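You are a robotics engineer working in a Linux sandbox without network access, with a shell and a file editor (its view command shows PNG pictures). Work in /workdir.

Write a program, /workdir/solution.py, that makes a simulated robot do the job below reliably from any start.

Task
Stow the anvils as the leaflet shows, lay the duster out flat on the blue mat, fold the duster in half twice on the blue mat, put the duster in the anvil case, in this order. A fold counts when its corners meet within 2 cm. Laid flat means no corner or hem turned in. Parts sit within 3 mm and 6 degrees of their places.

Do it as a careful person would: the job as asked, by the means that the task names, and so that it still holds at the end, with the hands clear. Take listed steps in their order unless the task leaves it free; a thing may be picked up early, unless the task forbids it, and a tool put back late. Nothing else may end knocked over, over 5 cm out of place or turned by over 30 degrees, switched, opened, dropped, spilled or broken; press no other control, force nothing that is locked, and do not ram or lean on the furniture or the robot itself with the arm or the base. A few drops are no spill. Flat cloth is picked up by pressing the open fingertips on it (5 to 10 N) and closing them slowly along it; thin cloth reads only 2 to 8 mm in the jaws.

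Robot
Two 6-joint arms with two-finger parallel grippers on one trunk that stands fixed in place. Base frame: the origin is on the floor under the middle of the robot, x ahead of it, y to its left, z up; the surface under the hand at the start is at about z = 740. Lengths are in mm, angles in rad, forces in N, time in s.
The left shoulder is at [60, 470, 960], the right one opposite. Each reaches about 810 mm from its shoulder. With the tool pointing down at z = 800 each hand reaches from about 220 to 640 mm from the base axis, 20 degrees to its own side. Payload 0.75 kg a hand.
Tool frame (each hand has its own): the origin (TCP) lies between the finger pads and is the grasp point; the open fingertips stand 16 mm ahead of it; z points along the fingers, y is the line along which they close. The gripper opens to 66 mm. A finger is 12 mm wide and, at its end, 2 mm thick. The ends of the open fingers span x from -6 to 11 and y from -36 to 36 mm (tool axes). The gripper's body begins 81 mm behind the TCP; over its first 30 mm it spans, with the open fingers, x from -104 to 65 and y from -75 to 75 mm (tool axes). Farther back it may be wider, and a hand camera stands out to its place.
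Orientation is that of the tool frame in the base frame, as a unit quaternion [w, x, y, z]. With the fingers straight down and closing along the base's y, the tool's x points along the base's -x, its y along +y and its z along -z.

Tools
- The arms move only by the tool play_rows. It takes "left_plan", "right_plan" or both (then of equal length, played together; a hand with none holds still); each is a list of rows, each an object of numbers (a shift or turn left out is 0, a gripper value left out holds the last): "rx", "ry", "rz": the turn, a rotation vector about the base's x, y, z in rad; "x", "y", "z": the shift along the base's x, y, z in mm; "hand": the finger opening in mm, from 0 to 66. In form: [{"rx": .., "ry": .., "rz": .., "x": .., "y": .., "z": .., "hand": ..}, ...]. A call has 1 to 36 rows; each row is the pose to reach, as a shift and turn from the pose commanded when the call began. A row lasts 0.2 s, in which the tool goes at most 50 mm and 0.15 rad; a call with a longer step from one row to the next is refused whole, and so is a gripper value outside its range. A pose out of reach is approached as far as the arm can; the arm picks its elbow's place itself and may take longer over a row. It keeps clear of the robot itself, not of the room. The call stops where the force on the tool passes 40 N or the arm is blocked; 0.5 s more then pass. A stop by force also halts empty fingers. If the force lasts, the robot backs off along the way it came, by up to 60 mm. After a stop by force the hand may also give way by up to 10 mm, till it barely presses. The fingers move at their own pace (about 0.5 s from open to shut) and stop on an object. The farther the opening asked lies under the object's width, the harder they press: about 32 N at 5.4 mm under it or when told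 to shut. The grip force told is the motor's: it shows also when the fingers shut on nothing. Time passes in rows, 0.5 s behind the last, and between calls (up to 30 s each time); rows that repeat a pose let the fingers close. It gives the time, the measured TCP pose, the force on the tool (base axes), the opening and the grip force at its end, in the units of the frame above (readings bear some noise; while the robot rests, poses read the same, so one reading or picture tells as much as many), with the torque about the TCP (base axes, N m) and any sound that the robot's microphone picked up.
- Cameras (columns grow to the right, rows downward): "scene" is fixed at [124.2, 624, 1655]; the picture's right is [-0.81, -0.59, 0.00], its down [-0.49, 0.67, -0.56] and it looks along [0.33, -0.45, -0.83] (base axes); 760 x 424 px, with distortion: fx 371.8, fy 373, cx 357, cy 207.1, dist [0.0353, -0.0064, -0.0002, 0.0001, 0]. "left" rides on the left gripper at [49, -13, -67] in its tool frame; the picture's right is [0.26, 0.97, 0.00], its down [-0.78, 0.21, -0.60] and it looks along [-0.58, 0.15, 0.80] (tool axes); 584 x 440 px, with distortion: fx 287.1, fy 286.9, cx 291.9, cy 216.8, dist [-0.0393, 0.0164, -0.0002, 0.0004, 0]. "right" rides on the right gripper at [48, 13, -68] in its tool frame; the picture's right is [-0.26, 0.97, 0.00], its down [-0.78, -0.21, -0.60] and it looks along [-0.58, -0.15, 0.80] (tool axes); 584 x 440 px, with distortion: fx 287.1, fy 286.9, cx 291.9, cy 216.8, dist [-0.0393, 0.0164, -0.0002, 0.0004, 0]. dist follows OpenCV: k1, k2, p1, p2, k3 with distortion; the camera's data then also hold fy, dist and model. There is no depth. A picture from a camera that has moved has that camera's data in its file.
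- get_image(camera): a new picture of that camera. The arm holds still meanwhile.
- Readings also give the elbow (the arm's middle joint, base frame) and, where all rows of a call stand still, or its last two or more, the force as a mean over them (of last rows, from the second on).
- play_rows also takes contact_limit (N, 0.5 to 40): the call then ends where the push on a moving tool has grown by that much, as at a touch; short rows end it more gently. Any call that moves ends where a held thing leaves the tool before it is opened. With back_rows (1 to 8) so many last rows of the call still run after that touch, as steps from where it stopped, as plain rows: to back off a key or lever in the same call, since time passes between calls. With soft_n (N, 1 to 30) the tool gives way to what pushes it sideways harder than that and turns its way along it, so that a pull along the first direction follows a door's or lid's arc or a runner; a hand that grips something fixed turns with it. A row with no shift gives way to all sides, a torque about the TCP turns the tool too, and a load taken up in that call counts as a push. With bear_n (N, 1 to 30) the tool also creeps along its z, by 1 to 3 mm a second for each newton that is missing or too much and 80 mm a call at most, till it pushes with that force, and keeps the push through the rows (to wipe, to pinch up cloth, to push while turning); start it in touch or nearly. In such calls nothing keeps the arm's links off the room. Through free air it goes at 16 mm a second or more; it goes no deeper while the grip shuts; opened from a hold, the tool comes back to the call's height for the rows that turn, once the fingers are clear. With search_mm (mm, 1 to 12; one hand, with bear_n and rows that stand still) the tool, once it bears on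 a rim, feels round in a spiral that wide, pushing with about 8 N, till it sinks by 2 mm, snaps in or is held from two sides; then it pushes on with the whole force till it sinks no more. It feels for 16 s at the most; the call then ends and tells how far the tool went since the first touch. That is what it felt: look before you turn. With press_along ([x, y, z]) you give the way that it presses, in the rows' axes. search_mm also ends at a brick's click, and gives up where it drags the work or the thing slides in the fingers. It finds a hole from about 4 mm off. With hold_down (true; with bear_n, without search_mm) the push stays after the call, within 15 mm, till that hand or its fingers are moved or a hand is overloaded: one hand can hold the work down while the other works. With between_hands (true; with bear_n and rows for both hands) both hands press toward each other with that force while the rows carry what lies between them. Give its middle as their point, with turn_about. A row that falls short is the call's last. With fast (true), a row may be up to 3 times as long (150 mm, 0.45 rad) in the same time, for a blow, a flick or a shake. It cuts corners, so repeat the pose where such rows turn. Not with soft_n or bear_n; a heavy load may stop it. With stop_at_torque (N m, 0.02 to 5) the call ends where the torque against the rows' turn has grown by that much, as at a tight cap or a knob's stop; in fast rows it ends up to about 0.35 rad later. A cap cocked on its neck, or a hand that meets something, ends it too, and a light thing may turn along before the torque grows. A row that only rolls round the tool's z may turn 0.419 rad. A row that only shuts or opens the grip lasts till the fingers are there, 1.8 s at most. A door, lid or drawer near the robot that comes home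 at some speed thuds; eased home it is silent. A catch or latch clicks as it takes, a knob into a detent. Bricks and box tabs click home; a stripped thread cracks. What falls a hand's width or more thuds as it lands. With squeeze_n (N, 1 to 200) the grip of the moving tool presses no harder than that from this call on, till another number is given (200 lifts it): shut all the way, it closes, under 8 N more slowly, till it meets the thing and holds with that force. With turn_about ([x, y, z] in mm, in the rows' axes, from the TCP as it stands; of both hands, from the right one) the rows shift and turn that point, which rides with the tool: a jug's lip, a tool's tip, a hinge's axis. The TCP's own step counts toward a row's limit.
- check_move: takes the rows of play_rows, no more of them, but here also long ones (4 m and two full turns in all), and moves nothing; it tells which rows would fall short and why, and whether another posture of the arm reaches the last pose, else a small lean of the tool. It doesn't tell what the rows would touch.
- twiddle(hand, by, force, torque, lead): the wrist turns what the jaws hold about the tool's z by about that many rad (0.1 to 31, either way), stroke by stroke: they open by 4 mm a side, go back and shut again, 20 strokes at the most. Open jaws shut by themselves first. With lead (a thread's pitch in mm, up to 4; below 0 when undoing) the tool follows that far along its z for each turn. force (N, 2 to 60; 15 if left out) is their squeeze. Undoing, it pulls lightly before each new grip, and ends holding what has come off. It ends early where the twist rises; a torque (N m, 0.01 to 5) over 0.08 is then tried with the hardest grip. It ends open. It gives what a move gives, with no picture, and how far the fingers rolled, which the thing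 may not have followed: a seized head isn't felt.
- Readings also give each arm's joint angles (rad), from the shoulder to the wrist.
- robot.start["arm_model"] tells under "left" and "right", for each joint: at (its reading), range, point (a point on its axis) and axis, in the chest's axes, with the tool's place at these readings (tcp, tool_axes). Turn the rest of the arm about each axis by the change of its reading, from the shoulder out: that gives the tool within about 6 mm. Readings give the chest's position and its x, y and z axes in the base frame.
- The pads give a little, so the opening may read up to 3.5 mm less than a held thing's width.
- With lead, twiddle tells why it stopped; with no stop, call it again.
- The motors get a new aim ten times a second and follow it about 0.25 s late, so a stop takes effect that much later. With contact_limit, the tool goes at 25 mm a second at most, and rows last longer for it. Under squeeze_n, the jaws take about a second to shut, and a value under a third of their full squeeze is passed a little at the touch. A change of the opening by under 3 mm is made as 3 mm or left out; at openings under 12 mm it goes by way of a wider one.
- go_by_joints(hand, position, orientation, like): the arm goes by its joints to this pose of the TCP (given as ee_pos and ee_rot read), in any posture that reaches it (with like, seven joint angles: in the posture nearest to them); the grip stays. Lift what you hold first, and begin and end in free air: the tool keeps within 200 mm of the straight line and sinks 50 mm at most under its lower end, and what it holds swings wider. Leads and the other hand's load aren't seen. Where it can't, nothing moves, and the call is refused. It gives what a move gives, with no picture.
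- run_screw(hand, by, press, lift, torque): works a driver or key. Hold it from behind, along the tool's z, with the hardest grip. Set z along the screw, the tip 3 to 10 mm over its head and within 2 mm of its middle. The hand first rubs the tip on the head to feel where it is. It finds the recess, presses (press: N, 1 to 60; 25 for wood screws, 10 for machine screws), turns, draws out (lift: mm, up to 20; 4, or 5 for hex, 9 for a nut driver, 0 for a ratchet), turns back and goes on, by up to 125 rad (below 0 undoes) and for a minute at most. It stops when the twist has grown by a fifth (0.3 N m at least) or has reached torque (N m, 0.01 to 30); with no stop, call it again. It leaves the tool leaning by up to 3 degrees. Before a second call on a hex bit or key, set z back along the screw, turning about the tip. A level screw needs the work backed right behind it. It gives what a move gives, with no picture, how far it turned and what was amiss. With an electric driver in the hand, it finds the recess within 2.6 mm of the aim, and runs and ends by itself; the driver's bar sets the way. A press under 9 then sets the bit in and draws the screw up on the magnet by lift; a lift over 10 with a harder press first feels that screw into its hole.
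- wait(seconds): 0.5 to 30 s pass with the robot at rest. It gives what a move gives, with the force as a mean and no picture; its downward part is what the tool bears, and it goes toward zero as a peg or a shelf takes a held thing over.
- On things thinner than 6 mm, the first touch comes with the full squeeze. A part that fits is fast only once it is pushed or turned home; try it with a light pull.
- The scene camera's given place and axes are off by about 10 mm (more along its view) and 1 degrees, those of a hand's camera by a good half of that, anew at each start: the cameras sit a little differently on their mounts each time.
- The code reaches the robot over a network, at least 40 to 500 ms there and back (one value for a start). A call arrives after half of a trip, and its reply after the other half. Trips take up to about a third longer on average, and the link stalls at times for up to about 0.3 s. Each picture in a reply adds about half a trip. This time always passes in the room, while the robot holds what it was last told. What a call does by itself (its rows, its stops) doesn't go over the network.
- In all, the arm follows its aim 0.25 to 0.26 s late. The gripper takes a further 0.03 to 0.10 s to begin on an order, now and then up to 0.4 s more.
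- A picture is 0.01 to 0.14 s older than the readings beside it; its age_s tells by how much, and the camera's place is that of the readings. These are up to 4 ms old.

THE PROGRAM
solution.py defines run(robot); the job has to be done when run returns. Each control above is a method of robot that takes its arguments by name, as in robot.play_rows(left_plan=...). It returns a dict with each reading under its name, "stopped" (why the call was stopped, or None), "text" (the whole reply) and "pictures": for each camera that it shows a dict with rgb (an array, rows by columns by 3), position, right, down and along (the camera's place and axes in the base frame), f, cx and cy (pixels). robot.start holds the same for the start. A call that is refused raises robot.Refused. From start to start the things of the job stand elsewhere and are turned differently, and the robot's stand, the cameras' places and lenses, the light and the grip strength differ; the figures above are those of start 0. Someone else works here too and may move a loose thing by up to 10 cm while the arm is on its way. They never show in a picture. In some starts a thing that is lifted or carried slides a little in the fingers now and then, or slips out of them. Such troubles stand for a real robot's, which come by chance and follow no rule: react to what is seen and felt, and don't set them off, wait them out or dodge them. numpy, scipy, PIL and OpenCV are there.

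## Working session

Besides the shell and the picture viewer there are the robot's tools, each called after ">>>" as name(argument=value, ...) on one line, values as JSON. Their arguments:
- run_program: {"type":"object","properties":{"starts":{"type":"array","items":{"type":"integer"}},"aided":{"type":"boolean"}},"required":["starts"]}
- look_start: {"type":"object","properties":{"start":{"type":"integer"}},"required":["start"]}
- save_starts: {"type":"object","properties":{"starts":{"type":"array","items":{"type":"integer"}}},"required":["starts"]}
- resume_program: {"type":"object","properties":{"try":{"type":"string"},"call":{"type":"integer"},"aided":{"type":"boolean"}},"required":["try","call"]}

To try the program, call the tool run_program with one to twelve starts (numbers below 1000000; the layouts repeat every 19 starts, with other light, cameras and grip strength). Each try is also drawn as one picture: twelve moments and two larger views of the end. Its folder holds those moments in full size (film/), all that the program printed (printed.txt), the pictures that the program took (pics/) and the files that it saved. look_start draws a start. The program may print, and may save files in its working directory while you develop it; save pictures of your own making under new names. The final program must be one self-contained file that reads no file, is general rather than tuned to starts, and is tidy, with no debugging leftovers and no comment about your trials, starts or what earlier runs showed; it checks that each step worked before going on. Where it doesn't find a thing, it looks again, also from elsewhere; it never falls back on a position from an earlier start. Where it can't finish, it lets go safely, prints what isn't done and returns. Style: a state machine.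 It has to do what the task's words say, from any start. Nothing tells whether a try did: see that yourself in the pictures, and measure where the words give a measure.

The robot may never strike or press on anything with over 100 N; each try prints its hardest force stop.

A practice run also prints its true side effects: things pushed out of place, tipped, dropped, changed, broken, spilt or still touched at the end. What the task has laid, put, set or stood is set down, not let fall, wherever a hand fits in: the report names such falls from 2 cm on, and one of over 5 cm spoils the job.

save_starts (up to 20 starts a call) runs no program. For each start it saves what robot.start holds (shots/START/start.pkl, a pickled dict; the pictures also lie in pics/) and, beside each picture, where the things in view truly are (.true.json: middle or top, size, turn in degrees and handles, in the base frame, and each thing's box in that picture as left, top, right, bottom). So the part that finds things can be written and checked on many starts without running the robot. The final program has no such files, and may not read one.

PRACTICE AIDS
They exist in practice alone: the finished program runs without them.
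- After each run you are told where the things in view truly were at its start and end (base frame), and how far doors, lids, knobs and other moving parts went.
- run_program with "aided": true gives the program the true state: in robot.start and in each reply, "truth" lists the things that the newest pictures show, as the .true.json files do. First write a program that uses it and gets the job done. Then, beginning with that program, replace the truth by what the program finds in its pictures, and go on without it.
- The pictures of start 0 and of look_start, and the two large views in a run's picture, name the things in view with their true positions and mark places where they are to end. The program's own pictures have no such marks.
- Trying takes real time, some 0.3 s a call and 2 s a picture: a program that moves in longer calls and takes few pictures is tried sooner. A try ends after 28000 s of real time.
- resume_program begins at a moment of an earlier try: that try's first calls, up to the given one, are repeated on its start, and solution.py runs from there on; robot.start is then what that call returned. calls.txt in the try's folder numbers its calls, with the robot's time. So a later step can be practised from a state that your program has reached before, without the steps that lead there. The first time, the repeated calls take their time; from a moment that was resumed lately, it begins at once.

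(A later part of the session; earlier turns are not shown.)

```bash
cd /workdir; cat src/10_head.py src/20_view.py src/25_outline.py
```

```text
"""Stow four anvils in their case, lay the duster flat, fold it twice and put it in the case.

The job is a state machine (class Job). Under it lie:
  View         one picture of a hand camera, with its colours sorted into classes
  Outline      the duster's outline from above, pieced together from views
  Anvil        an anvil's shape at a pose, which can be fitted to the edges in a view
  Arm          kinematics of one arm, with its errors, sag and friction
  Calibration  a Kalman filter for the arms' errors and the places of mat and case
  Rig          moving and looking
Lengths are in mm, angles in rad, forces in N; places are in the base frame.
"""

from collections import Counter
from contextlib import suppress
from functools import cached_property
from itertools import product

import cv2
import numpy as np
from scipy import ndimage
from scipy.spatial.distance import cdist
from scipy.spatial.transform import Rotation

SIDES = ("left", "right")
DEG = np.pi / 180
UP = np.array([0.0, 0.0, 1.0])
ORIGIN = (np.zeros(3), np.eye(3))

# The gripper, in its tool frame.
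OPEN = 66.0
TIP = np.array([4.0, 0.0, 16.0])
GRIPPER_BOXES = (
    ((-35, -54, -135), (35, 54, -78)),
    ((-104, -22, -135), (-35, 22, -96)),
    ((33, -28, -92), (65, 28, -60)),
    ((-30, -30, -215), (30, 30, -135)),
)
PLATFORM = ((-300, -700, 0), (200, 700, 830))

# The bench and the things on it. The case's own x runs from its front wall to its holes.
BENCH = 740.0
MAT_HALF = 200.0
MAT_TOP = BENCH + 2.0
CASE_BACK, CASE_HALF = 138.0, 104.0
CASE_WALL = 8.0
BLOCK_FRONT = 58.0
BLOCK_TOP = BENCH + 40.0
WALL_TOP = BENCH + 36.0
FELT_TOP = BENCH + 8.0
HOLE_X, HOLE_RADIUS = 100.0, 9.8
HOLE_Y = {"flat": 75.0, "vee": 22.0, "ball": -28.0, "spot": -76.0}
CASE_BOXES = (
    ((-CASE_BACK, -CASE_HALF, 0), (CASE_WALL - CASE_BACK, CASE_HALF, WALL_TOP)),
    ((-CASE_BACK, -CASE_HALF, 0), (CASE_BACK, CASE_WALL - CASE_HALF, WALL_TOP)),
    ((-CASE_BACK, CASE_HALF - CASE_WALL, 0), (CASE_BACK, CASE_HALF, WALL_TOP)),
    ((BLOCK_FRONT, -CASE_HALF, 0), (CASE_BACK, CASE_HALF, BLOCK_TOP)),
)
SHANK, SHANK_RADIUS, VEE_HALF = 24.0, 9.0, 11.7
CLOTH = 283.0
# The bench's front edge and right end, from the middle of the mat.
BENCH_FRONT, BENCH_RIGHT = -230.0, -452.0

# Colour classes of a picture, as bits.
PALE, BLUE, WOOD, FELT, YELLOW, DARK, LIT = 1, 2, 4, 8, 16, 32, 64


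class GiveUp(Exception):
    """The job can't be finished."""


class Hitch(Exception):
    """A step went wrong, and can be tried again after letting go and looking."""


# ---------------------------------------------------------------- geometry


def turn(vector):
    """The rotation matrix of a rotation vector."""
    return cv2.Rodrigues(np.asarray(vector, float))[0]


def turn_of(matrix):
    """The rotation vector of a rotation matrix."""
    return Rotation.from_matrix(matrix).as_rotvec()


def unit(vector):
    return vector / (np.linalg.norm(vector, axis=-1, keepdims=True) + 1e-12)


def length(vector):
    return np.linalg.norm(vector, axis=-1)


def heading(vector):
    return float(np.arctan2(vector[1], vector[0]))


def toward(angle):
    return np.array([np.cos(angle), np.sin(angle), 0.0])


def wrap(angle, period=2 * np.pi):
    return (angle + period / 2) % period - period / 2


def at_height(point, z):
    return np.array([point[0], point[1], z], float)


def level(vector):
    """A vector's level direction."""
    return unit(at_height(vector, 0))


def moved(holds, shift):
    """Poses, by arm, all shifted alike."""
    return {arm: (point + shift, axes) for arm, (point, axes) in holds.items()}


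def tool_axes(yaw, tilt=0.0):
    """Fingers down, swung out by tilt toward the heading yaw, and closing across it."""
    return turn(UP * yaw) @ turn([0, -tilt, 0]) @ np.diag([-1.0, 1.0, -1.0])


def between(start, end, share):
    """The pose at a share of the way from one pose to another."""
    axes = turn(turn_of(end[1] @ start[1].T) * share) @ start[1]
    return start[0] + (end[0] - start[0]) * share, axes


def rows_between(start, end, shift, angle):
    """How many rows of at most this shift and angle lead from one pose to another."""
    return max(length(end[0] - start[0]) / shift, length(turn_of(end[1] @ start[1].T)) / angle)


def box_points(low, high, step=18.0):
    spans = [np.linspace(*ends, 2 + int((ends[1] - ends[0]) / step)) for ends in zip(low, high)]
    return np.reshape(np.meshgrid(*spans), (3, -1)).T


def box_distance(points, low, high):
    return length(points - np.clip(points, low, high))


def to_base(place, points):
    """Points of a thing's own frame in the base frame; place is its x, y and yaw."""
    return np.asarray(points, float) @ turn(UP * place[2]).T + at_height(place, 0)


def to_own(place, points):
    return (np.asarray(points, float) - at_height(place, 0)) @ turn(UP * place[2])


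# ---------------------------------------------------------------- pictures


def sample(image, pixels, mode=cv2.INTER_LINEAR):
    """An image's values at a two-dimensional array of pixels."""
    pixels = np.clip(pixels, -999, 2999).astype(np.float32)
    return cv2.remap(image, pixels[..., 0], pixels[..., 1], mode)


def weights(misses, spread):
    """Least-squares weights that fade for outliers and allow for neighbours that err alike."""
    return 0.25 / spread**2 / (1 + (misses / (1.8 * spread)) ** 2) ** 2


class Edges:
    """Points on a model's edges, with the colour classes on their left and right."""

    def __init__(self):
        self.points = np.zeros((0, 3))
        self.ways = np.zeros((0, 3))
        self.inner = np.zeros(0, np.uint8)
        self.outer = np.zeros(0, np.uint8)

    def add(self, points, ways, inner, outer):
        self.points = np.vstack([self.points, points])
        self.ways = np.vstack([self.ways, np.broadcast_to(ways, points.shape)])
        self.inner = np.r_[self.inner, np.full(len(points), inner, np.uint8)]
        self.outer = np.r_[self.outer, np.full(len(points), outer, np.uint8)]

    def add_line(self, start, end, inner, outer, step=8.0, margin=4.0):
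        start, end = np.asarray(start, float), np.asarray(end, float)
        way = unit(end - start)
        count = int(length(end - start) / step)
        self.add(np.linspace(start + way * margin, end - way * margin, count), way, inner, outer)


class View:
    """An undistorted picture, its colours taken relative to the bench top's, and its camera."""

    def __init__(self, picture, white=None):
        self.focal = np.array([picture["f"], picture.get("fy", picture["f"])])
        self.centre = np.array([picture["cx"], picture["cy"]])
        self.size = np.array(picture["rgb"].shape[1::-1])
        lens = np.vstack([np.c_[np.diag(self.focal), self.centre], [0, 0, 1]])
        maps = cv2.initUndistortRectifyMap(
            lens, np.array(picture.get("dist", np.zeros(5))), None, lens, self.size, cv2.CV_32FC1
        )
        rgb = cv2.remap(picture["rgb"], *maps, cv2.INTER_LINEAR, borderMode=cv2.BORDER_REPLICATE)
        self.place = np.array(picture["position"], float)
        self.axes = turn(turn_of(np.c_[picture["right"], picture["down"], picture["along"]]))
        self.pixels = np.dstack(np.meshgrid(*map(np.arange, self.size))).astype(float)
        self.fingers = np.zeros(rgb.shape[:2], bool)
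        self.tool = None
        self.grains = {}

        sharp = rgb.astype(np.float32) + 4
        soft = cv2.GaussianBlur(sharp, (0, 0), 1.0)
        self.white = self.bench_colour(soft) if white is None else white
        self.colour = sharp / self.white
        soft /= self.white
        red = np.log(soft[..., 0] / soft[..., 1])
        blue = np.log(soft[..., 2] / soft[..., 1])
        self.light = light = soft.max(axis=2)
        self.classes = np.zeros(light.shape, np.uint8)
        for bit, mask in (
            (PALE, (abs(red) < 0.1) & (abs(blue) < 0.16) & (light > 0.45)),
            (BLUE, (red < -0.2) & (blue > 0.26) & (light > 0.35)),
            (WOOD, (red > 0.14) & (blue < -0.12) & (blue > -2.2 * red) & (light > 0.15)),
            (FELT, (red < -0.11) & (blue < 0.15) & (blue > -0.25) & (light > 0.15) & (light < 0.8)),
            (YELLOW, (blue < -0.3) & (blue < -2.4 * red) & (red > -0.1) & (light > 0.35)),
            (DARK, light < 0.36),
            (LIT, light >= 0.36),
        ):
            self.classes[mask] |= bit

    def bench_colour(self, rgb):
        """The colour of the palest large surface where the bench is."""
        ground = self.ground(self.pixels, BENCH)
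        near = (length(ground - at_height(self.place, BENCH)) < 450) & (ground[..., 0] < 700)
        colours = rgb[near] if near.sum() > 5000 else rgb.reshape(-1, 3)
        paleness = colours.min(axis=1)
        return np.median(colours[paleness > 0.8 * np.percentile(paleness, 97)], axis=0)

    def has(self, bits):
        return (self.classes & bits) > 0

    @cached_property
    def scenery(self):
        """The pixels of the fingers and of straight edges too long to be an anvil's."""
        mask = self.fingers.astype(np.uint8)
        for channel in (0, 2):
            grey = np.uint8(np.clip(200 * np.sqrt(self.colour[..., channel]), 0, 255))
            lines = cv2.createLineSegmentDetector().detect(grey)[0]
            for ends in np.reshape([] if lines is None else lines, (-1, 2, 2)):
                if length(np.subtract(*self.ground(ends, WALL_TOP))) > 36:
                    cv2.line(mask, *ends.round().astype(int).tolist(), 1, 5)
        return mask > 0

    def grain(self, step):
        """Each pixel's edge strength (0 to 1) at its doubled heading, for a search in such steps."""
        blur = 0.75 * 2 ** (min(max(round(2 * np.log2(step)), 0), 5) / 2.5)
        if blur not in self.grains:
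            image = cv2.GaussianBlur(np.sqrt(self.colour), (0, 0), blur)
            down, across = np.gradient(image * np.float32(blur), axis=(0, 1))
            power = (down**2 + across**2).sum(axis=2)
            peak = ndimage.maximum_filter(power, 1 + 2 * round(2 * blur))
            grain = np.dstack([(down**2 - across**2).sum(axis=2), -2 * (down * across).sum(axis=2)])
            shading = ndimage.grey_opening(power, 3 + 2 * round(2 * blur))
            floor = 0.008**2 + 3 * np.median(power) + 6 * shading
            grain *= (~self.scenery / np.sqrt((power + floor) * (peak + floor)))[..., None]
            self.grains[blur] = grain.astype(np.float32)
        return self.grains[blur]

    def project(self, points):
        own = (np.asarray(points, float) - self.place) @ self.axes
        pixels = own[..., :2] / np.maximum(own[..., 2:], 1.0) * self.focal + self.centre
        return np.where(own[..., 2:] > 15, pixels, -999.0)

    def ground(self, pixels, z):
        """Where the rays through pixels meet the level z."""
        flat = (np.asarray(pixels, float) - self.centre) / self.focal
        rays = flat @ self.axes[:, :2].T + self.axes[:, 2]
        return self.place + rays * (z - self.place[2]) / np.minimum(rays[..., 2:], -1e-3)

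    def shows(self, pixels, margin=4):
        """Which pixels lie in the picture and off the fingers."""
        inside = ((pixels > margin) & (pixels < self.size - 1 - margin)).all(axis=-1)
        column, row = np.moveaxis(np.clip(pixels, 0, self.size - 1).round().astype(int), -1, 0)
        return inside & ~self.fingers[row, column]

    def slopes(self, points, normals):
        """How far each point's pixel goes along its normal for a shift of the point."""
        own = (points - self.place) @ self.axes
        scaled = normals * self.focal / own[:, 2:]
        return np.c_[scaled, -(scaled * own[:, :2]).sum(axis=1) / own[:, 2]] @ self.axes.T

    def find(self, edges, reach):
        """Seek the edges across their way: which were found, their pixels and their normals."""
        pixels = self.project(edges.points)
        along = unit(self.project(edges.points + edges.ways) - pixels)
        normals = np.c_[-along[:, 1], along[:, 0]]
        steps = np.arange(-reach - 4, reach + 5)
        lines = pixels[:, None] + normals[:, None] * steps[:, None]
        classes = sample(self.classes, lines, cv2.INTER_NEAREST)
        colours = sample(self.colour, lines)

        def beside(values, by):
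            return values[:, 4 + by : len(steps) - 4 + by]

        inner = beside(classes, -3) & edges.inner[:, None] > 0
        if reach <= 8:
            shade = beside(colours, -3)[..., 0] < 0.62 * beside(colours, 3)[..., 0]
            inner |= (edges.inner == 0)[:, None] & shade
        outer = classes & edges.outer[:, None] > 0
        change = unit(beside(colours, 3) - beside(colours, -3))
        steepness = ((beside(colours, 1) - beside(colours, -1)) * change).sum(axis=2)
        fits = inner & beside(outer, 3) & beside(outer, 4) & self.shows(beside(lines, 0))
        steepness[~fits] = 0
        best = steepness.argmax(axis=1)
        each = np.arange(len(best))
        window = colours[each[:, None], best[:, None] + np.arange(1, 8)]
        rise = np.maximum(np.diff((window * change[each, best][:, None]).sum(axis=2)), 0) ** 2
        shift = best - reach + rise @ np.arange(-2.5, 3) / (rise.sum(axis=1) + 1e-9)
        found = steepness[each, best] > 0.02
        return found, (pixels + normals * shift[:, None])[found], normals[found]

    def misses(self, points, pixels, normals):
        """Misses of found edges, their slopes by the points and by the camera's shift and turn."""
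        slopes = self.slopes(points, normals)
        misses = ((pixels - self.project(points)) * normals).sum(axis=1)
        return misses, slopes, -np.c_[slopes, np.cross(points - self.place, slopes)]


def finger_edges(gap):
    """The outline of the fingers as their camera sees it, in the tool frame."""
    edges = Edges()
    for sign in (-1, 1):
        for line in (
            [(-17.0, 4.25, -30.0), (-1.0, 0.0, 16.0)],
            [(-1.0, 0.0, 16.0), (9.0, 0.0, 15.9)],
            [(8.8, 2.0, 16.0), (16.3, 16.9, -20.0)],
        ):
            ends = ((np.array(line) + [0, gap / 2, 0]) * [1, sign, 1])[::-sign]
            edges.add_line(*ends, DARK, LIT, step=1.5, margin=2.0)
    return edges


def finger_mask(view, gap):
    """The pixels that the fingers hide."""
    corners = np.array(
        [(-1, 0, 16), (9, 0, 16), (9, 2, 16), (-1, 2, 16), (-38, 10, -90), (19.5, 23, -35),
         (19.5, 4.7, -35), (-38, 45, -90), (12, 45, -60)], float
    )  # fmt: skip
    place, axes = view.tool
    mask = np.zeros(view.light.shape, np.uint8)
    for sign in (-1, 1):
        pixels = view.project(((corners + [0, gap / 2, 0]) * [1, sign, 1]) @ axes.T + place)
        pixels = pixels[pixels[:, 0] != -999]
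        cv2.fillConvexPoly(mask, cv2.convexHull(pixels.round().astype(np.int32)), 1)
    return cv2.dilate(mask, np.ones((9, 9), np.uint8)) > 0


def sides_of(front, back, half):
    corners = [(front, -half), (back, -half), (back, half), (front, half)]
    return list(zip(corners, corners[1:] + corners[:1]))


def faces(side, eye):
    """Whether a rectangle's side turns its outside to the eye."""
    (x0, y0), (x1, y1) = side
    return (y1 - y0) * (eye[0] - x0) > (x1 - x0) * (eye[1] - y0)


def mat_edges(eye):
    """The mat's outline as seen from the eye, both in the mat's frame."""
    edges = Edges()
    for side in sides_of(-MAT_HALF, MAT_HALF, MAT_HALF):
        z = BENCH if faces(side, eye) else MAT_TOP
        edges.add_line((*side[0], z), (*side[1], z), BLUE, PALE)
    return edges


def case_edges(eye, holes):
    """The outlines of the case, its felt and its empty holes, in the case's frame."""
    edges = Edges()
    tray = sides_of(-CASE_BACK, BLOCK_FRONT, CASE_HALF)
    block = sides_of(BLOCK_FRONT, CASE_BACK, CASE_HALF)
    for sides, top in ((tray[:1] + tray[2:], WALL_TOP), (block[:3], BLOCK_TOP)):
        for side in sides:
            z = BENCH if faces(side, eye) else top
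            edges.add_line((*side[0], z), (*side[1], z), WOOD, PALE | BLUE)
    rim = sides_of(CASE_WALL - CASE_BACK, BLOCK_FRONT, CASE_HALF - CASE_WALL)
    felt = sides_of(CASE_WALL - CASE_BACK + 1.3, BLOCK_FRONT - 2.4, CASE_HALF - CASE_WALL - 1.2)
    for side, low, top in zip(rim, felt, (WALL_TOP, BLOCK_TOP, WALL_TOP, WALL_TOP)):
        side, z = (side, top) if faces(side, eye) else (low, FELT_TOP)
        edges.add_line((*side[0], z), (*side[1], z), FELT, WOOD)
    ring = np.array([toward(angle) for angle in np.arange(20) * np.pi / 10])
    for name in holes:
        centre = (HOLE_X, HOLE_Y[name], BLOCK_TOP - 1)
        edges.add(centre + ring * HOLE_RADIUS, np.cross(UP, ring), 0, WOOD)
    return edges


def locate(views, parts):
    """The rough x, y and yaw of a thing made of coloured boxes, and how well it matches.

    Each part is a colour class, a height and the box's front, back and half width.
    """
    cell = 6.0
    grid = np.dstack(np.meshgrid(np.arange(-600, 600, cell), np.arange(-600, 600, cell), [0.0]))
    best = (0.0, None)
    for yaw in np.arange(-30, 31, 5) * DEG:
        ground = to_base((450, 100, yaw), grid)
        score = (ground[..., 0] > 300) * (1 - 0.15 * abs(yaw))
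        for bit, z, front, back, half in parts:
            votes = np.zeros(grid.shape[:2], np.float32)
            for view in views:
                seen = sample(view.classes, view.project(ground + UP * z), cv2.INTER_NEAREST)
                votes += 1.0 * (seen & bit > 0) - 1.0 * (seen & ((PALE | BLUE | WOOD) & ~bit) > 0)
            box = (round((back - front) / cell), round(2 * half / cell))
            votes = np.roll(cv2.blur(votes, box), -round((front + back) / 2 / cell), axis=1)
            score *= np.maximum(votes, 0) ** (1 / len(parts))
        if score.max() > best[0]:
            best = (score.max(), np.r_[ground.reshape(-1, 3)[score.argmax(), :2], yaw])
    return best[1], best[0]


class Outline:
    """The duster's outline on a level surface, pieced together from views on a 1 mm grid."""

    def __init__(self, mat, z):
        spans = np.arange(BENCH_FRONT - 6, 290), np.arange(BENCH_RIGHT, 480), [z]
        self.grid = to_base(mat, np.dstack(np.meshgrid(*spans)))
        self.cloth = np.zeros(self.grid.shape[:2], bool)
        self.range = np.full(self.cloth.shape, np.inf)
        self.points, self.hidden, self.area = np.zeros((0, 3)), np.zeros(0, bool), 0.0

    def add(self, view):
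        """Take from a view the cells that no view has shown from about as near."""
        pixels = view.project(self.grid)
        distance = length(self.grid - view.place)
        fresh = view.shows(pixels) & (distance < 0.7 * self.range)
        yellow = sample(ndimage.binary_opening(view.has(YELLOW)).astype(np.float32), pixels)
        self.cloth[fresh], self.range[fresh] = yellow[fresh] > 0.5, distance[fresh]
        mask = cv2.morphologyEx(self.cloth.astype(np.uint8), cv2.MORPH_CLOSE, np.ones((3, 3)))
        loops = cv2.findContours(mask, cv2.RETR_EXTERNAL, cv2.CHAIN_APPROX_NONE)[0]
        if loops:
            loop = max(loops, key=cv2.contourArea)
            cells = loop[:, 0, 1], loop[:, 0, 0]
            self.points, self.area = self.grid[cells], cv2.contourArea(loop)
            self.ranges = ndimage.minimum_filter(self.range, 5)[cells]
            self.hidden = ndimage.maximum_filter(np.isinf(self.range), 5)[cells]
        return self

    def middle(self):
        return (self.points.min(axis=0) + self.points.max(axis=0)) / 2

    def yaw(self):
        return wrap(cv2.minAreaRect(np.float32(self.points[:, :2]))[2] * DEG, np.pi / 2)

    def depth(self, point):
        """How far a point lies inside the outline."""
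        return cv2.pointPolygonTest(np.float32(self.points[::3, :2]), point[:2].tolist(), True)

    def corner(self, way):
        """The corner that lies farthest along a way, with what the picture's blur takes off it."""
        out = self.points @ way
        tip = out > out.max() - 1.5
        if self.hidden[tip].any():
            raise Hitch("a corner of the duster is hidden")
        return self.points[tip].mean(axis=0) + way * (1.0 + self.ranges[tip].mean() / 250)

    def corners(self):
        """The far left, near left, near right and far right corner."""
        angles = self.yaw() + np.arange(45, 360, 90) * DEG
        return np.array([self.corner(toward(angle)) for angle in angles])

    def edge(self, point, way):
        """Where the line through a point leaves the outline along a way."""
        offsets = self.points[~self.hidden] - point
        on_line = abs(offsets @ np.cross(way, UP)) < 8
        if not on_line.any():
            raise Hitch("an edge of the duster is hidden")
        return point + way * (offsets[on_line] @ way).max()
```

```bash
cd /workdir; cat src/27_anvil.py src/30_arm.py
```

```text
# ---------------------------------------------------------------- the anvils


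def rings(*profile):
    """Points on a solid of revolution, from pairs of radius and height."""
    circle = np.array([toward(angle) for angle in np.arange(24) * np.pi / 12])
    return np.vstack([circle * radius + UP * z for radius, z in profile])


def wedge(sign):
    """The corners of one cheek of the vee anvil's groove."""
    profile = ((1.2, 11), (VEE_HALF, 11), (VEE_HALF, 23), (10.5, 23))
    return np.array([(x, sign * y, z) for x in (-11.4, 11.4) for y, z in profile])


class Shape:
    """One kind of anvil, as convex parts stacked along z; z is 0 under the head."""

    def __init__(self, radius, head, crown, dark):
        self.radius, self.head, self.dark = radius, head, dark
        self.parts = [
            rings((SHANK_RADIUS - 1, -SHANK), (SHANK_RADIUS, 1 - SHANK), (SHANK_RADIUS, 0)),
            rings((radius - 0.2, 0), (radius - 0.2, head - 1)),
            rings((radius - 0.3, head - 0.8), (radius - 1, head)),
            *crown,
        ]
        self.points = np.vstack(self.parts)
        self.resting_lean = np.arctan2(SHANK, radius - SHANK_RADIUS - 0.6)


DOME = [(13.2 * np.cos(angle), 14 + 13 * np.sin(angle)) for angle in np.linspace(0, np.pi / 2, 7)]
SHAPES = {
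    "flat": Shape(20.0, 16.0, [], dark=False),
    "vee": Shape(16.5, 11.0, [wedge(-1), wedge(1)], dark=True),
    "ball": Shape(15.0, 14.0, [rings(*DOME)], dark=False),
    "spot": Shape(14.0, 14.0, [rings((12, 14), (2.5, 30))], dark=True),
}


def best(anvils):
    return max(anvils, key=lambda anvil: anvil.score)


class Anvil:
    """An anvil at a pose: the middle under its head, and axes with z up it and x along a groove."""

    def __init__(self, name, place, axes, score=0.0):
        self.name, self.shape = name, SHAPES[name]
        self.place, self.axes, self.score = place, axes, score
        self.middle = place + axes[:, 2] * self.shape.head / 2
        self.lean = float(np.arccos(np.clip(axes[2, 2], -1, 1)))

    @classmethod
    def resting(cls, name, point, lean=0.0, yaw=0.0, spin=0.0):
        """An anvil on the surface at a point, leaning toward the heading yaw."""
        axes = turn(UP * yaw) @ turn([0, lean, 0]) @ turn(UP * spin)
        return cls(name, point - UP * (SHAPES[name].points @ axes[2]).min(), axes)

    def carried(self, start, end):
        """This anvil after the tool that holds it has gone from one pose to another."""
        swing = end[1] @ start[1].T
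        return Anvil(self.name, end[0] + swing @ (self.place - start[0]), swing @ self.axes)

    def changed(self, shift=0.0, swing=np.zeros(3)):
        """This anvil shifted, and turned about the middle of its head."""
        axes = turn(swing) @ self.axes
        return Anvil(self.name, self.middle + shift - axes[:, 2] * self.shape.head / 2, axes)

    def centred(self):
        """This anvil, given in the tool's frame, as the shut fingers set it straight."""
        axis = self.axes[:, 2]
        return self.changed(self.middle * [0, -1, 0], np.cross(axis, unit(axis * [1, 0, 1])))

    def agrees_with(self, other):
        along, _, up = (self.axes * other.axes).sum(axis=0)
        same_groove = abs(along) > 0.98 or self.lean > 0.1
        return length(self.middle - other.middle) < 9 and up > 0.96 and same_groove

    def edges(self, view):
        """Pixels on the visible edges, and their doubled headings as weighted complex numbers."""
        eye = (view.place - self.place) @ self.axes
        away = [
            abs(eye[2] - np.clip(eye[2], part[0, 2], part[-1, 2])) + 1e-4 * length(eye - part[1])
            for part in self.shape.parts
        ]
        # Polished sides mirror the surface: upright they hardly show, lying they look slimmer.
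        polished, lying = not self.shape.dark, 0.5 < self.lean < 2.5
        axes = self.axes * [1, 0.88 if polished and lying else 1, 1]
        hulls, lines = [], []
        for index in np.argsort(away):
            pixels = view.project(self.shape.parts[index] @ axes.T + self.place)
            hull = cv2.convexHull(np.float32(pixels))[:, 0] @ [1, 1j]
            sides = np.roll(hull, -1) - hull + 1e-9
            counts = np.ceil(16 * abs(sides) / abs(sides).sum()).astype(int)
            steps = np.repeat(sides / counts, counts)
            points = hull[0] + np.cumsum(steps) - steps / 2
            for corners, ways in hulls:
                outside = ((points[:, None] - corners) / ways).imag.min(axis=1) < -0.6
                points, steps = points[outside], steps[outside]
            hulls.append((hull, sides / abs(sides)))
            faint = polished and not lying and index < 2
            lines.append((points, (0.3 if faint else 1.0) * steps**2 / abs(steps)))
        points, ways = map(np.concatenate, zip(*lines))
        return np.c_[points.real, points.imag], ways / abs(ways).sum()

    def matched(self, view, reach, step, held=False):
        """This anvil shifted by at most reach to where its edges best meet the picture's."""
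        pixels, ways = self.edges(view)
        scale = view.focal[0] / max((self.middle - view.place) @ view.axes[:, 2], 30.0)
        span = np.arange(-reach, reach + step / 2, step) * scale
        shifts = np.reshape(np.meshgrid(span, span), (2, -1)).T
        grain = sample(view.grain(step * scale), shifts[:, None] + pixels)
        scores = grain.reshape(len(shifts), -1) @ np.float32([ways.real, ways.imag]).T.ravel()
        shift = shifts[scores.argmax()]
        if held:
            move = view.axes[:, :2] @ shift / scale
        else:
            move = view.ground(view.project(self.middle) + shift, self.middle[2]) - self.middle
        inside = shift + 0.7 * pixels + 0.3 * pixels.mean(axis=0)
        shine = np.percentile(sample(view.light, inside[None]), 75)
        wrong = np.clip((shine - 0.42 if self.shape.dark else 0.4 - shine) / 0.2, 0, 1)
        return Anvil(self.name, self.place + move, self.axes, scores.max() * (1 - 0.6 * wrong))

    def refined(self, view):
        """This resting anvil with its turn and its place fitted closely."""
        anvil = self
        axles = [UP] * bool(0.1 < self.lean < 3) + [None] * (self.name == "vee")
        for turns, reach, step in ((np.arange(-30, 31, 10), 6, 1.0), (np.arange(-6, 7, 3), 2, 0.5)):
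            for axle in axles:
                swings = np.outer(turns * DEG, anvil.axes[:, 2] if axle is None else axle)
                anvil = best(anvil.changed(0, swing).matched(view, reach, step) for swing in swings)
        return anvil.matched(view, 3, 0.4)


def seek(view, names, spots, fallen):
    """The anvils of these names that a view shows near spots on the surfaces, by name."""
    found = []
    for name in names:
        spins = np.arange(0, np.pi, np.pi / 4) if name == "vee" else [0.0]
        poses = [(0.0, 0.0)]
        if name in fallen:
            leans = SHAPES[name].resting_lean, np.pi / 2
            poses += [(lean, yaw) for lean in leans for yaw in np.arange(0, 360, 24) * DEG]
            poses += [(np.pi, 0.0)] * (name in ("flat", "vee"))
        tries = (Anvil.resting(name, at, *pose, spin) for at in spots for pose in poses for spin in spins)
        rough = sorted((anvil.matched(view, 16, 1.6) for anvil in tries), key=lambda a: -a.score)
        found += [anvil.refined(view) for anvil in rough[: 6 + len(poses) // 3]]
    chosen = {}
    for anvil in sorted(found, key=lambda anvil: -anvil.score):
        if all(length(anvil.middle - other.middle) > 26 for other in chosen.values()):
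            chosen.setdefault(anvil.name, anvil)
    return chosen


# ---------------------------------------------------------------- the arms


class Arm:
    """One arm's kinematics, as read and as it truly is."""

    JOINTS = [0, 1, 3, 4, 5, 6]
    # From the shoulder to the wrist with the elbow still bent, and from there to the fingertips.
    REACH, HAND = 588.0, 215.7
    # Spread of the errors: joint zeros, tool shift and turn, base shift and turn, two links.
    SPREAD = np.r_[
        0.01, 0.01, 0.01, 0.045, 0.045, 0.05, [1.0] * 3, [0.005] * 3,
        6.0, 4.0, 4.0, 0.006, 0.008, 0.01, 0.8, 0.8,
    ]  # fmt: skip
    # How far each joint gives under gravity (rad per N m), and how far friction makes it trail.
    SAG = np.array([0.0, 2.75, 2.5, 25.0, 8.0, 0.0]) * 1e-3
    DRAG = np.array([3.0, 2.7, 8.0, 3.0, 3.5, 3.0]) * 1e-3
    DRAG_BY_LOAD = np.array([0.0, 1.67, 0.0, 0.0, 0.0, 0.0]) * 1e-3
    # What the joints' friction adds to the upward force that is read on the way down.
    FRICTION = 3.5

    def __init__(self, side, start, errors):
        model = start["arm_model"][side]
        chest = np.round(start["chest position"])
        self.side = side
        self.sign = 1 if side == "left" else -1
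        self.errors = errors
        self.zero = np.array(model["at"])[self.JOINTS]
        self.limits = np.array(model["range"])[self.JOINTS]
        self.pivots = np.array(model["point"])[self.JOINTS] + chest
        self.axles = unit(np.array(model["axis"])[self.JOINTS])
        self.tcp = np.array(model["tcp"]) + chest
        self.tool = turn(turn_of(np.array(model["tool_axes"]).T))
        self.shoulder = self.pivots[1]
        self.read(start)
        self.lose_aim()

    def read(self, reply):
        self.joints = np.array(reply[self.side + "_joint angles"])[self.JOINTS]
        self.force = np.array(reply[self.side + "_force"])
        self.gap = reply[self.side + "_finger_gap"]

    def lose_aim(self):
        """Take the measured pose for the commanded one, as the robot does after a stop."""
        self.goal = self.joints.copy()
        self.way = np.zeros(6)
        self.press = 0.0
        self.aim = self.chain(self.joints)[:2]
        self.aim_known = False

    def chain(self, joints):
        """The tool's place and axes and each joint's pivot and axle, without errors."""
        axes, shift, pivots, axles = np.eye(3), np.zeros(3), [], []
        for pivot, axle, angle in zip(self.pivots, self.axles, joints - self.zero):
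            pivots.append(axes @ pivot + shift)
            axles.append(axes @ axle)
            axes = axes @ turn(axle * angle)
            shift = pivots[-1] - axes @ pivot
        return axes @ self.tcp + shift, axes @ self.tool, np.array(pivots), np.array(axles)

    def true_chain(self, joints):
        errors = self.errors
        place, axes, pivots, axles = self.chain(joints + errors[:6])
        links = unit(pivots[[2, 4]] - pivots[[1, 2]])
        place = place + errors[18:20] @ links + axes @ errors[6:9]
        lean = turn(errors[15:18])
        shift = self.shoulder + errors[12:15] - lean @ self.shoulder
        axes = lean @ axes @ turn(errors[9:12])
        return lean @ place + shift, axes, pivots @ lean.T + shift, axles @ lean.T

    def pose(self, joints=None):
        """Where the tool truly is, at the present or at given readings."""
        return self.true_chain(self.joints if joints is None else joints)[:2]

    def tip(self):
        place, axes = self.pose()
        return place + axes @ TIP

    def body(self, joints, gap):
        """The centres and radii of balls that stand for the gripper and the arm."""
        place, axes, pivots, _ = self.true_chain(joints)
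        own = [box_points(*box) for box in GRIPPER_BOXES]
        for sign in (-1, 1):
            tip = TIP + (0, sign * gap / 2, 0)
            own += [np.linspace(tip, (x, sign * (gap / 2 + 42), -78), 8) for x in (-36, 15)]
        gripper = np.vstack(own) @ axes.T + place
        links = np.linspace(pivots[[1, 2]], pivots[[2, 4]], 12).reshape(-1, 3)[6:]
        return np.vstack([gripper, links]), np.repeat([0.0, 36.0], [len(gripper), len(links)])

    def error_slopes(self, point):
        """How each error shifts a point that rides on the tool, and turns the tool."""
        place, axes, pivots, axles = self.true_chain(self.joints)

        def about(ways, centre):
            return np.c_[np.cross(ways, point - centre), ways]

        def along(ways):
            return np.c_[ways, np.zeros_like(ways)]

        links = unit(pivots[[2, 4]] - pivots[[1, 2]])
        return np.vstack(
            [about(axles, pivots), along(axes.T), about(axes.T, place), along(np.eye(3)),
             about(np.eye(3), self.shoulder), along(links)]
        ).T  # fmt: skip

    def bearing(self, point):
        return heading(np.asarray(point)[:2] - self.shoulder[:2])

    def distance(self, point):
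        return length(np.asarray(point)[:2] - self.shoulder[:2])

    def spare(self, point, axes):
        """How much reach is left with the fingertips at a point; a low wrist reaches less far."""
        wrist = point - self.HAND * axes[:, 2] - self.shoulder - self.errors[12:15]
        return self.REACH + 0.3 * min(wrist[2], 0) - length(wrist)

    def tip_pose(self, point, axes):
        """The tool's pose with its fingertips at a point, leaning out as far as the reach needs."""
        swing = unit(np.cross(axes[:, 2], point - self.shoulder))
        leans = np.linspace(0, 54 * DEG, 10)
        spares = [self.spare(point, turn(swing * lean) @ axes) for lean in leans]
        axes = turn(swing * np.interp(0, np.maximum.accumulate(spares), leans)) @ axes
        return point + UP * 5 * abs(axes[2, 0]) - axes @ TIP, axes

    def solve(self, place, axes, seed=None):
        """The readings at which the tool truly has this pose, or None if it is out of reach."""
        if seed is None:
            swing = self.bearing(place)
            roll = wrap(heading(np.cross(axes[:, 1], UP)) - swing)
            sign = self.axles[0, 2]
            seed = [sign * swing, 0.4, 1.5, 0.0, 1.1, -sign * roll]
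        joints = np.array(seed, float)
        for _ in range(40):
            here, now, pivots, axles = self.true_chain(joints)
            miss = np.r_[place - here, 250 * turn_of(axes @ now.T)]
            if length(miss) < 0.03:
                return joints
            slopes = np.c_[np.cross(axles, here - pivots), 250 * axles]
            step = np.linalg.solve(slopes @ slopes.T + 20 * np.eye(6), slopes @ miss)
            joints += step * min(1.0, 0.35 / abs(step).max())
            joints = np.clip(joints, self.limits[:, 0] + 0.03, self.limits[:, 1] - 0.03)
        return None

    @staticmethod
    def at_ease(joints):
        """Whether a posture keeps clear of the stretched elbow and the straight wrist."""
        return joints is not None and joints[2] > 0.55 and joints[4] > 0.25 and abs(joints[3]) < 2.2

    def gravity(self, joints, support=0.0):
        """The torque on each joint, in N m, of the arm's weight and a support under the tips."""
        place, axes, pivots, axles = self.chain(joints)
        centres = np.array(
            [pivots[1], 0.3 * pivots[1] + 0.7 * pivots[2], pivots[2:4].mean(axis=0),
             pivots[3:5].mean(axis=0), pivots[4:6].mean(axis=0), place - axes @ [12, 0, 105]]
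        )  # fmt: skip
        pull = -9.81e-3 * np.array([0.0, 0.8, 0.33, 0.41, 0.12, 0.6])
        levers = np.array([pull[j:] @ (centres[j:] - pivots[j]) for j in range(6)])
        levers += 1e-3 * support * (place + axes @ TIP - pivots)
        return (np.cross(levers, UP) * axles).sum(axis=1)

    def command(self, joints):
        """Make these readings the goal; the pose to command leads it by sag and friction."""
        self.way = np.clip(self.way + (joints - self.goal) / 0.001, -1, 1)
        self.goal = joints
        load = self.gravity(joints, self.press)
        lead = (self.DRAG + self.DRAG_BY_LOAD * abs(load)) * self.way - self.SAG * load
        return self.chain(joints + lead)[:2]


class Calibration:
    """Learns the arms' errors and the places of mat and case from the edges in each picture."""

    def __init__(self, start):
        size = len(Arm.SPREAD)
        self.state = np.zeros(2 * size + 6)
        self.part = {"left": slice(0, size), "right": slice(size, 2 * size)}
        self.part.update(mat=slice(2 * size, 2 * size + 3), case=slice(2 * size + 3, None))
        self.spread = np.diag(np.r_[Arm.SPREAD, Arm.SPREAD, np.ones(6)] ** 2)
        self.arms = {side: Arm(side, start, self.state[self.part[side]]) for side in SIDES}
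        self.mat = self.state[self.part["mat"]]
        self.case = self.state[self.part["case"]]
        self.empty_holes = list(HOLE_Y)
        self.mounts = {}

    def set_place(self, name, place):
        """Begin anew with a rough place of the mat or the case."""
        part = self.part[name]
        self.state[part] = place
        self.spread[part, :] = self.spread[:, part] = 0
        self.spread[part, part] = np.diag([20.0, 20.0, 0.06]) ** 2

    def mat_depth(self, points):
        """How far points lie inside the mat's edge."""
        return MAT_HALF - abs(to_own(self.mat, points)[..., :2]).max(axis=-1)

    def surface(self, points):
        """The height of the bench, the mat or the case under points."""
        x, y, _ = np.moveaxis(to_own(self.case, points), -1, 0)
        in_case = (abs(x) < CASE_BACK) & (abs(y) < CASE_HALF)
        areas = [in_case & (x > BLOCK_FRONT), in_case, self.mat_depth(points) > 0]
        return np.select(areas, [BLOCK_TOP, FELT_TOP, MAT_TOP], BENCH)

    def fit_mount(self, side, view):
        """Find how the camera sits on its gripper, from the open fingers in its picture."""
        arm = self.arms[side]
        tcp, axes = arm.chain(arm.joints)[:2]
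        told = view.place, view.axes
        place = view.place = axes.T @ (view.place - tcp)
        axes = view.axes = axes.T @ view.axes
        prior = np.diag(np.r_[[5.0] * 3, [0.007] * 3] ** -2.0)
        edges = finger_edges(arm.gap)
        for reach, spread in ((60, 20), (25, 6), (10, 2), (4, 0.8), (3, 0.5)):
            found, pixels, normals = view.find(edges, reach)
            for _ in range(5):
                misses, _, slopes = view.misses(edges.points[found], pixels, normals)
                weighted = slopes.T * weights(misses, spread)
                off = np.r_[view.place - place, turn_of(view.axes @ axes.T)]
                step = np.linalg.solve(weighted @ slopes + prior, weighted @ misses - prior @ off)
                view.place, view.axes = view.place + step[:3], turn(step[3:]) @ view.axes
        share = (abs(misses) < 0.7).sum() / len(found)
        if side not in self.mounts or share > self.mounts[side][2]:
            self.mounts[side] = (view.place, view.axes, share)
        view.place, view.axes = told

    def set_camera(self, side, view, slack=np.zeros(6)):
        """Give a view its camera's and its tool's true pose."""
        offset, mount, _ = self.mounts[side]
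        place, axes = self.arms[side].pose()
        view.place = place + axes @ offset + slack[:3]
        axes = turn(slack[3:]) @ axes
        view.axes = axes @ mount
        view.tool = (view.place - axes @ offset, axes)

    def landmarks(self, view):
        """The edges of mat and case in the base frame, by the name of the thing."""
        for name, place in (("mat", self.mat), ("case", self.case)):
            eye = to_own(place, view.place)
            edges = mat_edges(eye) if name == "mat" else case_edges(eye, self.empty_holes)
            own = edges.points
            edges.points, edges.ways = to_base(place, own), to_base((0, 0, place[2]), edges.ways)
            yield name, own, edges

    def update(self, side, view):
        """Fit the state to a picture, coarse to fine; returns how many edge points match."""
        arm, size = self.arms[side], len(self.state)
        self.set_camera(side, view)
        view.fingers |= finger_mask(view, arm.gap)
        before = np.r_[self.state, np.zeros(6)]
        spread = np.diag(np.r_[np.zeros(size), [0.5] * 3, [0.0015] * 3] ** 2)
        spread[:size, :size] = self.spread
        spread[self.part[side], self.part[side]] += np.diag(0.01 * Arm.SPREAD) ** 2
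        prior = np.linalg.inv(spread)
        slack = np.zeros(6)
        for reach, blur in ((50, 14), (25, 5), (8, 2), (4, 0.8), (3, 0.6)):
            matches = []
            for name, own, edges in self.landmarks(view):
                found, pixels, normals = view.find(edges, reach)
                matches.append((self.part[name], own[found], pixels, normals))
            for _ in range(4):
                rows, misses = [], []
                by_errors = arm.error_slopes(view.place)
                for part, own, pixels, normals in matches:
                    place = self.state[part]
                    points = to_base(place, own)
                    miss, by_point, by_camera = view.misses(points, pixels, normals)
                    row = np.zeros((len(miss), size))
                    row[:, self.part[side]] = by_camera @ by_errors
                    swing = np.cross(points - at_height(place, 0), by_point)[:, 2]
                    row[:, part] = np.c_[by_point[:, :2], swing]
                    rows.append(np.c_[row, by_camera])
                    misses.append(miss)
                rows, misses = np.vstack(rows), np.concatenate(misses)
                weighted = rows.T * weights(misses, blur)
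                sureness = weighted @ rows + prior
                off = np.r_[self.state, slack] - before
                step = np.linalg.solve(sureness, weighted @ misses - prior @ off)
                self.state += step[:size]
                slack += step[size:]
                self.set_camera(side, view, slack)
        matched = int((abs(misses) < 1.0).sum())
        if matched >= 25:
            self.spread = np.linalg.inv(sureness)[:size, :size]
        else:
            self.state[:] = before[:size]
            self.set_camera(side, view)
        return matched
```

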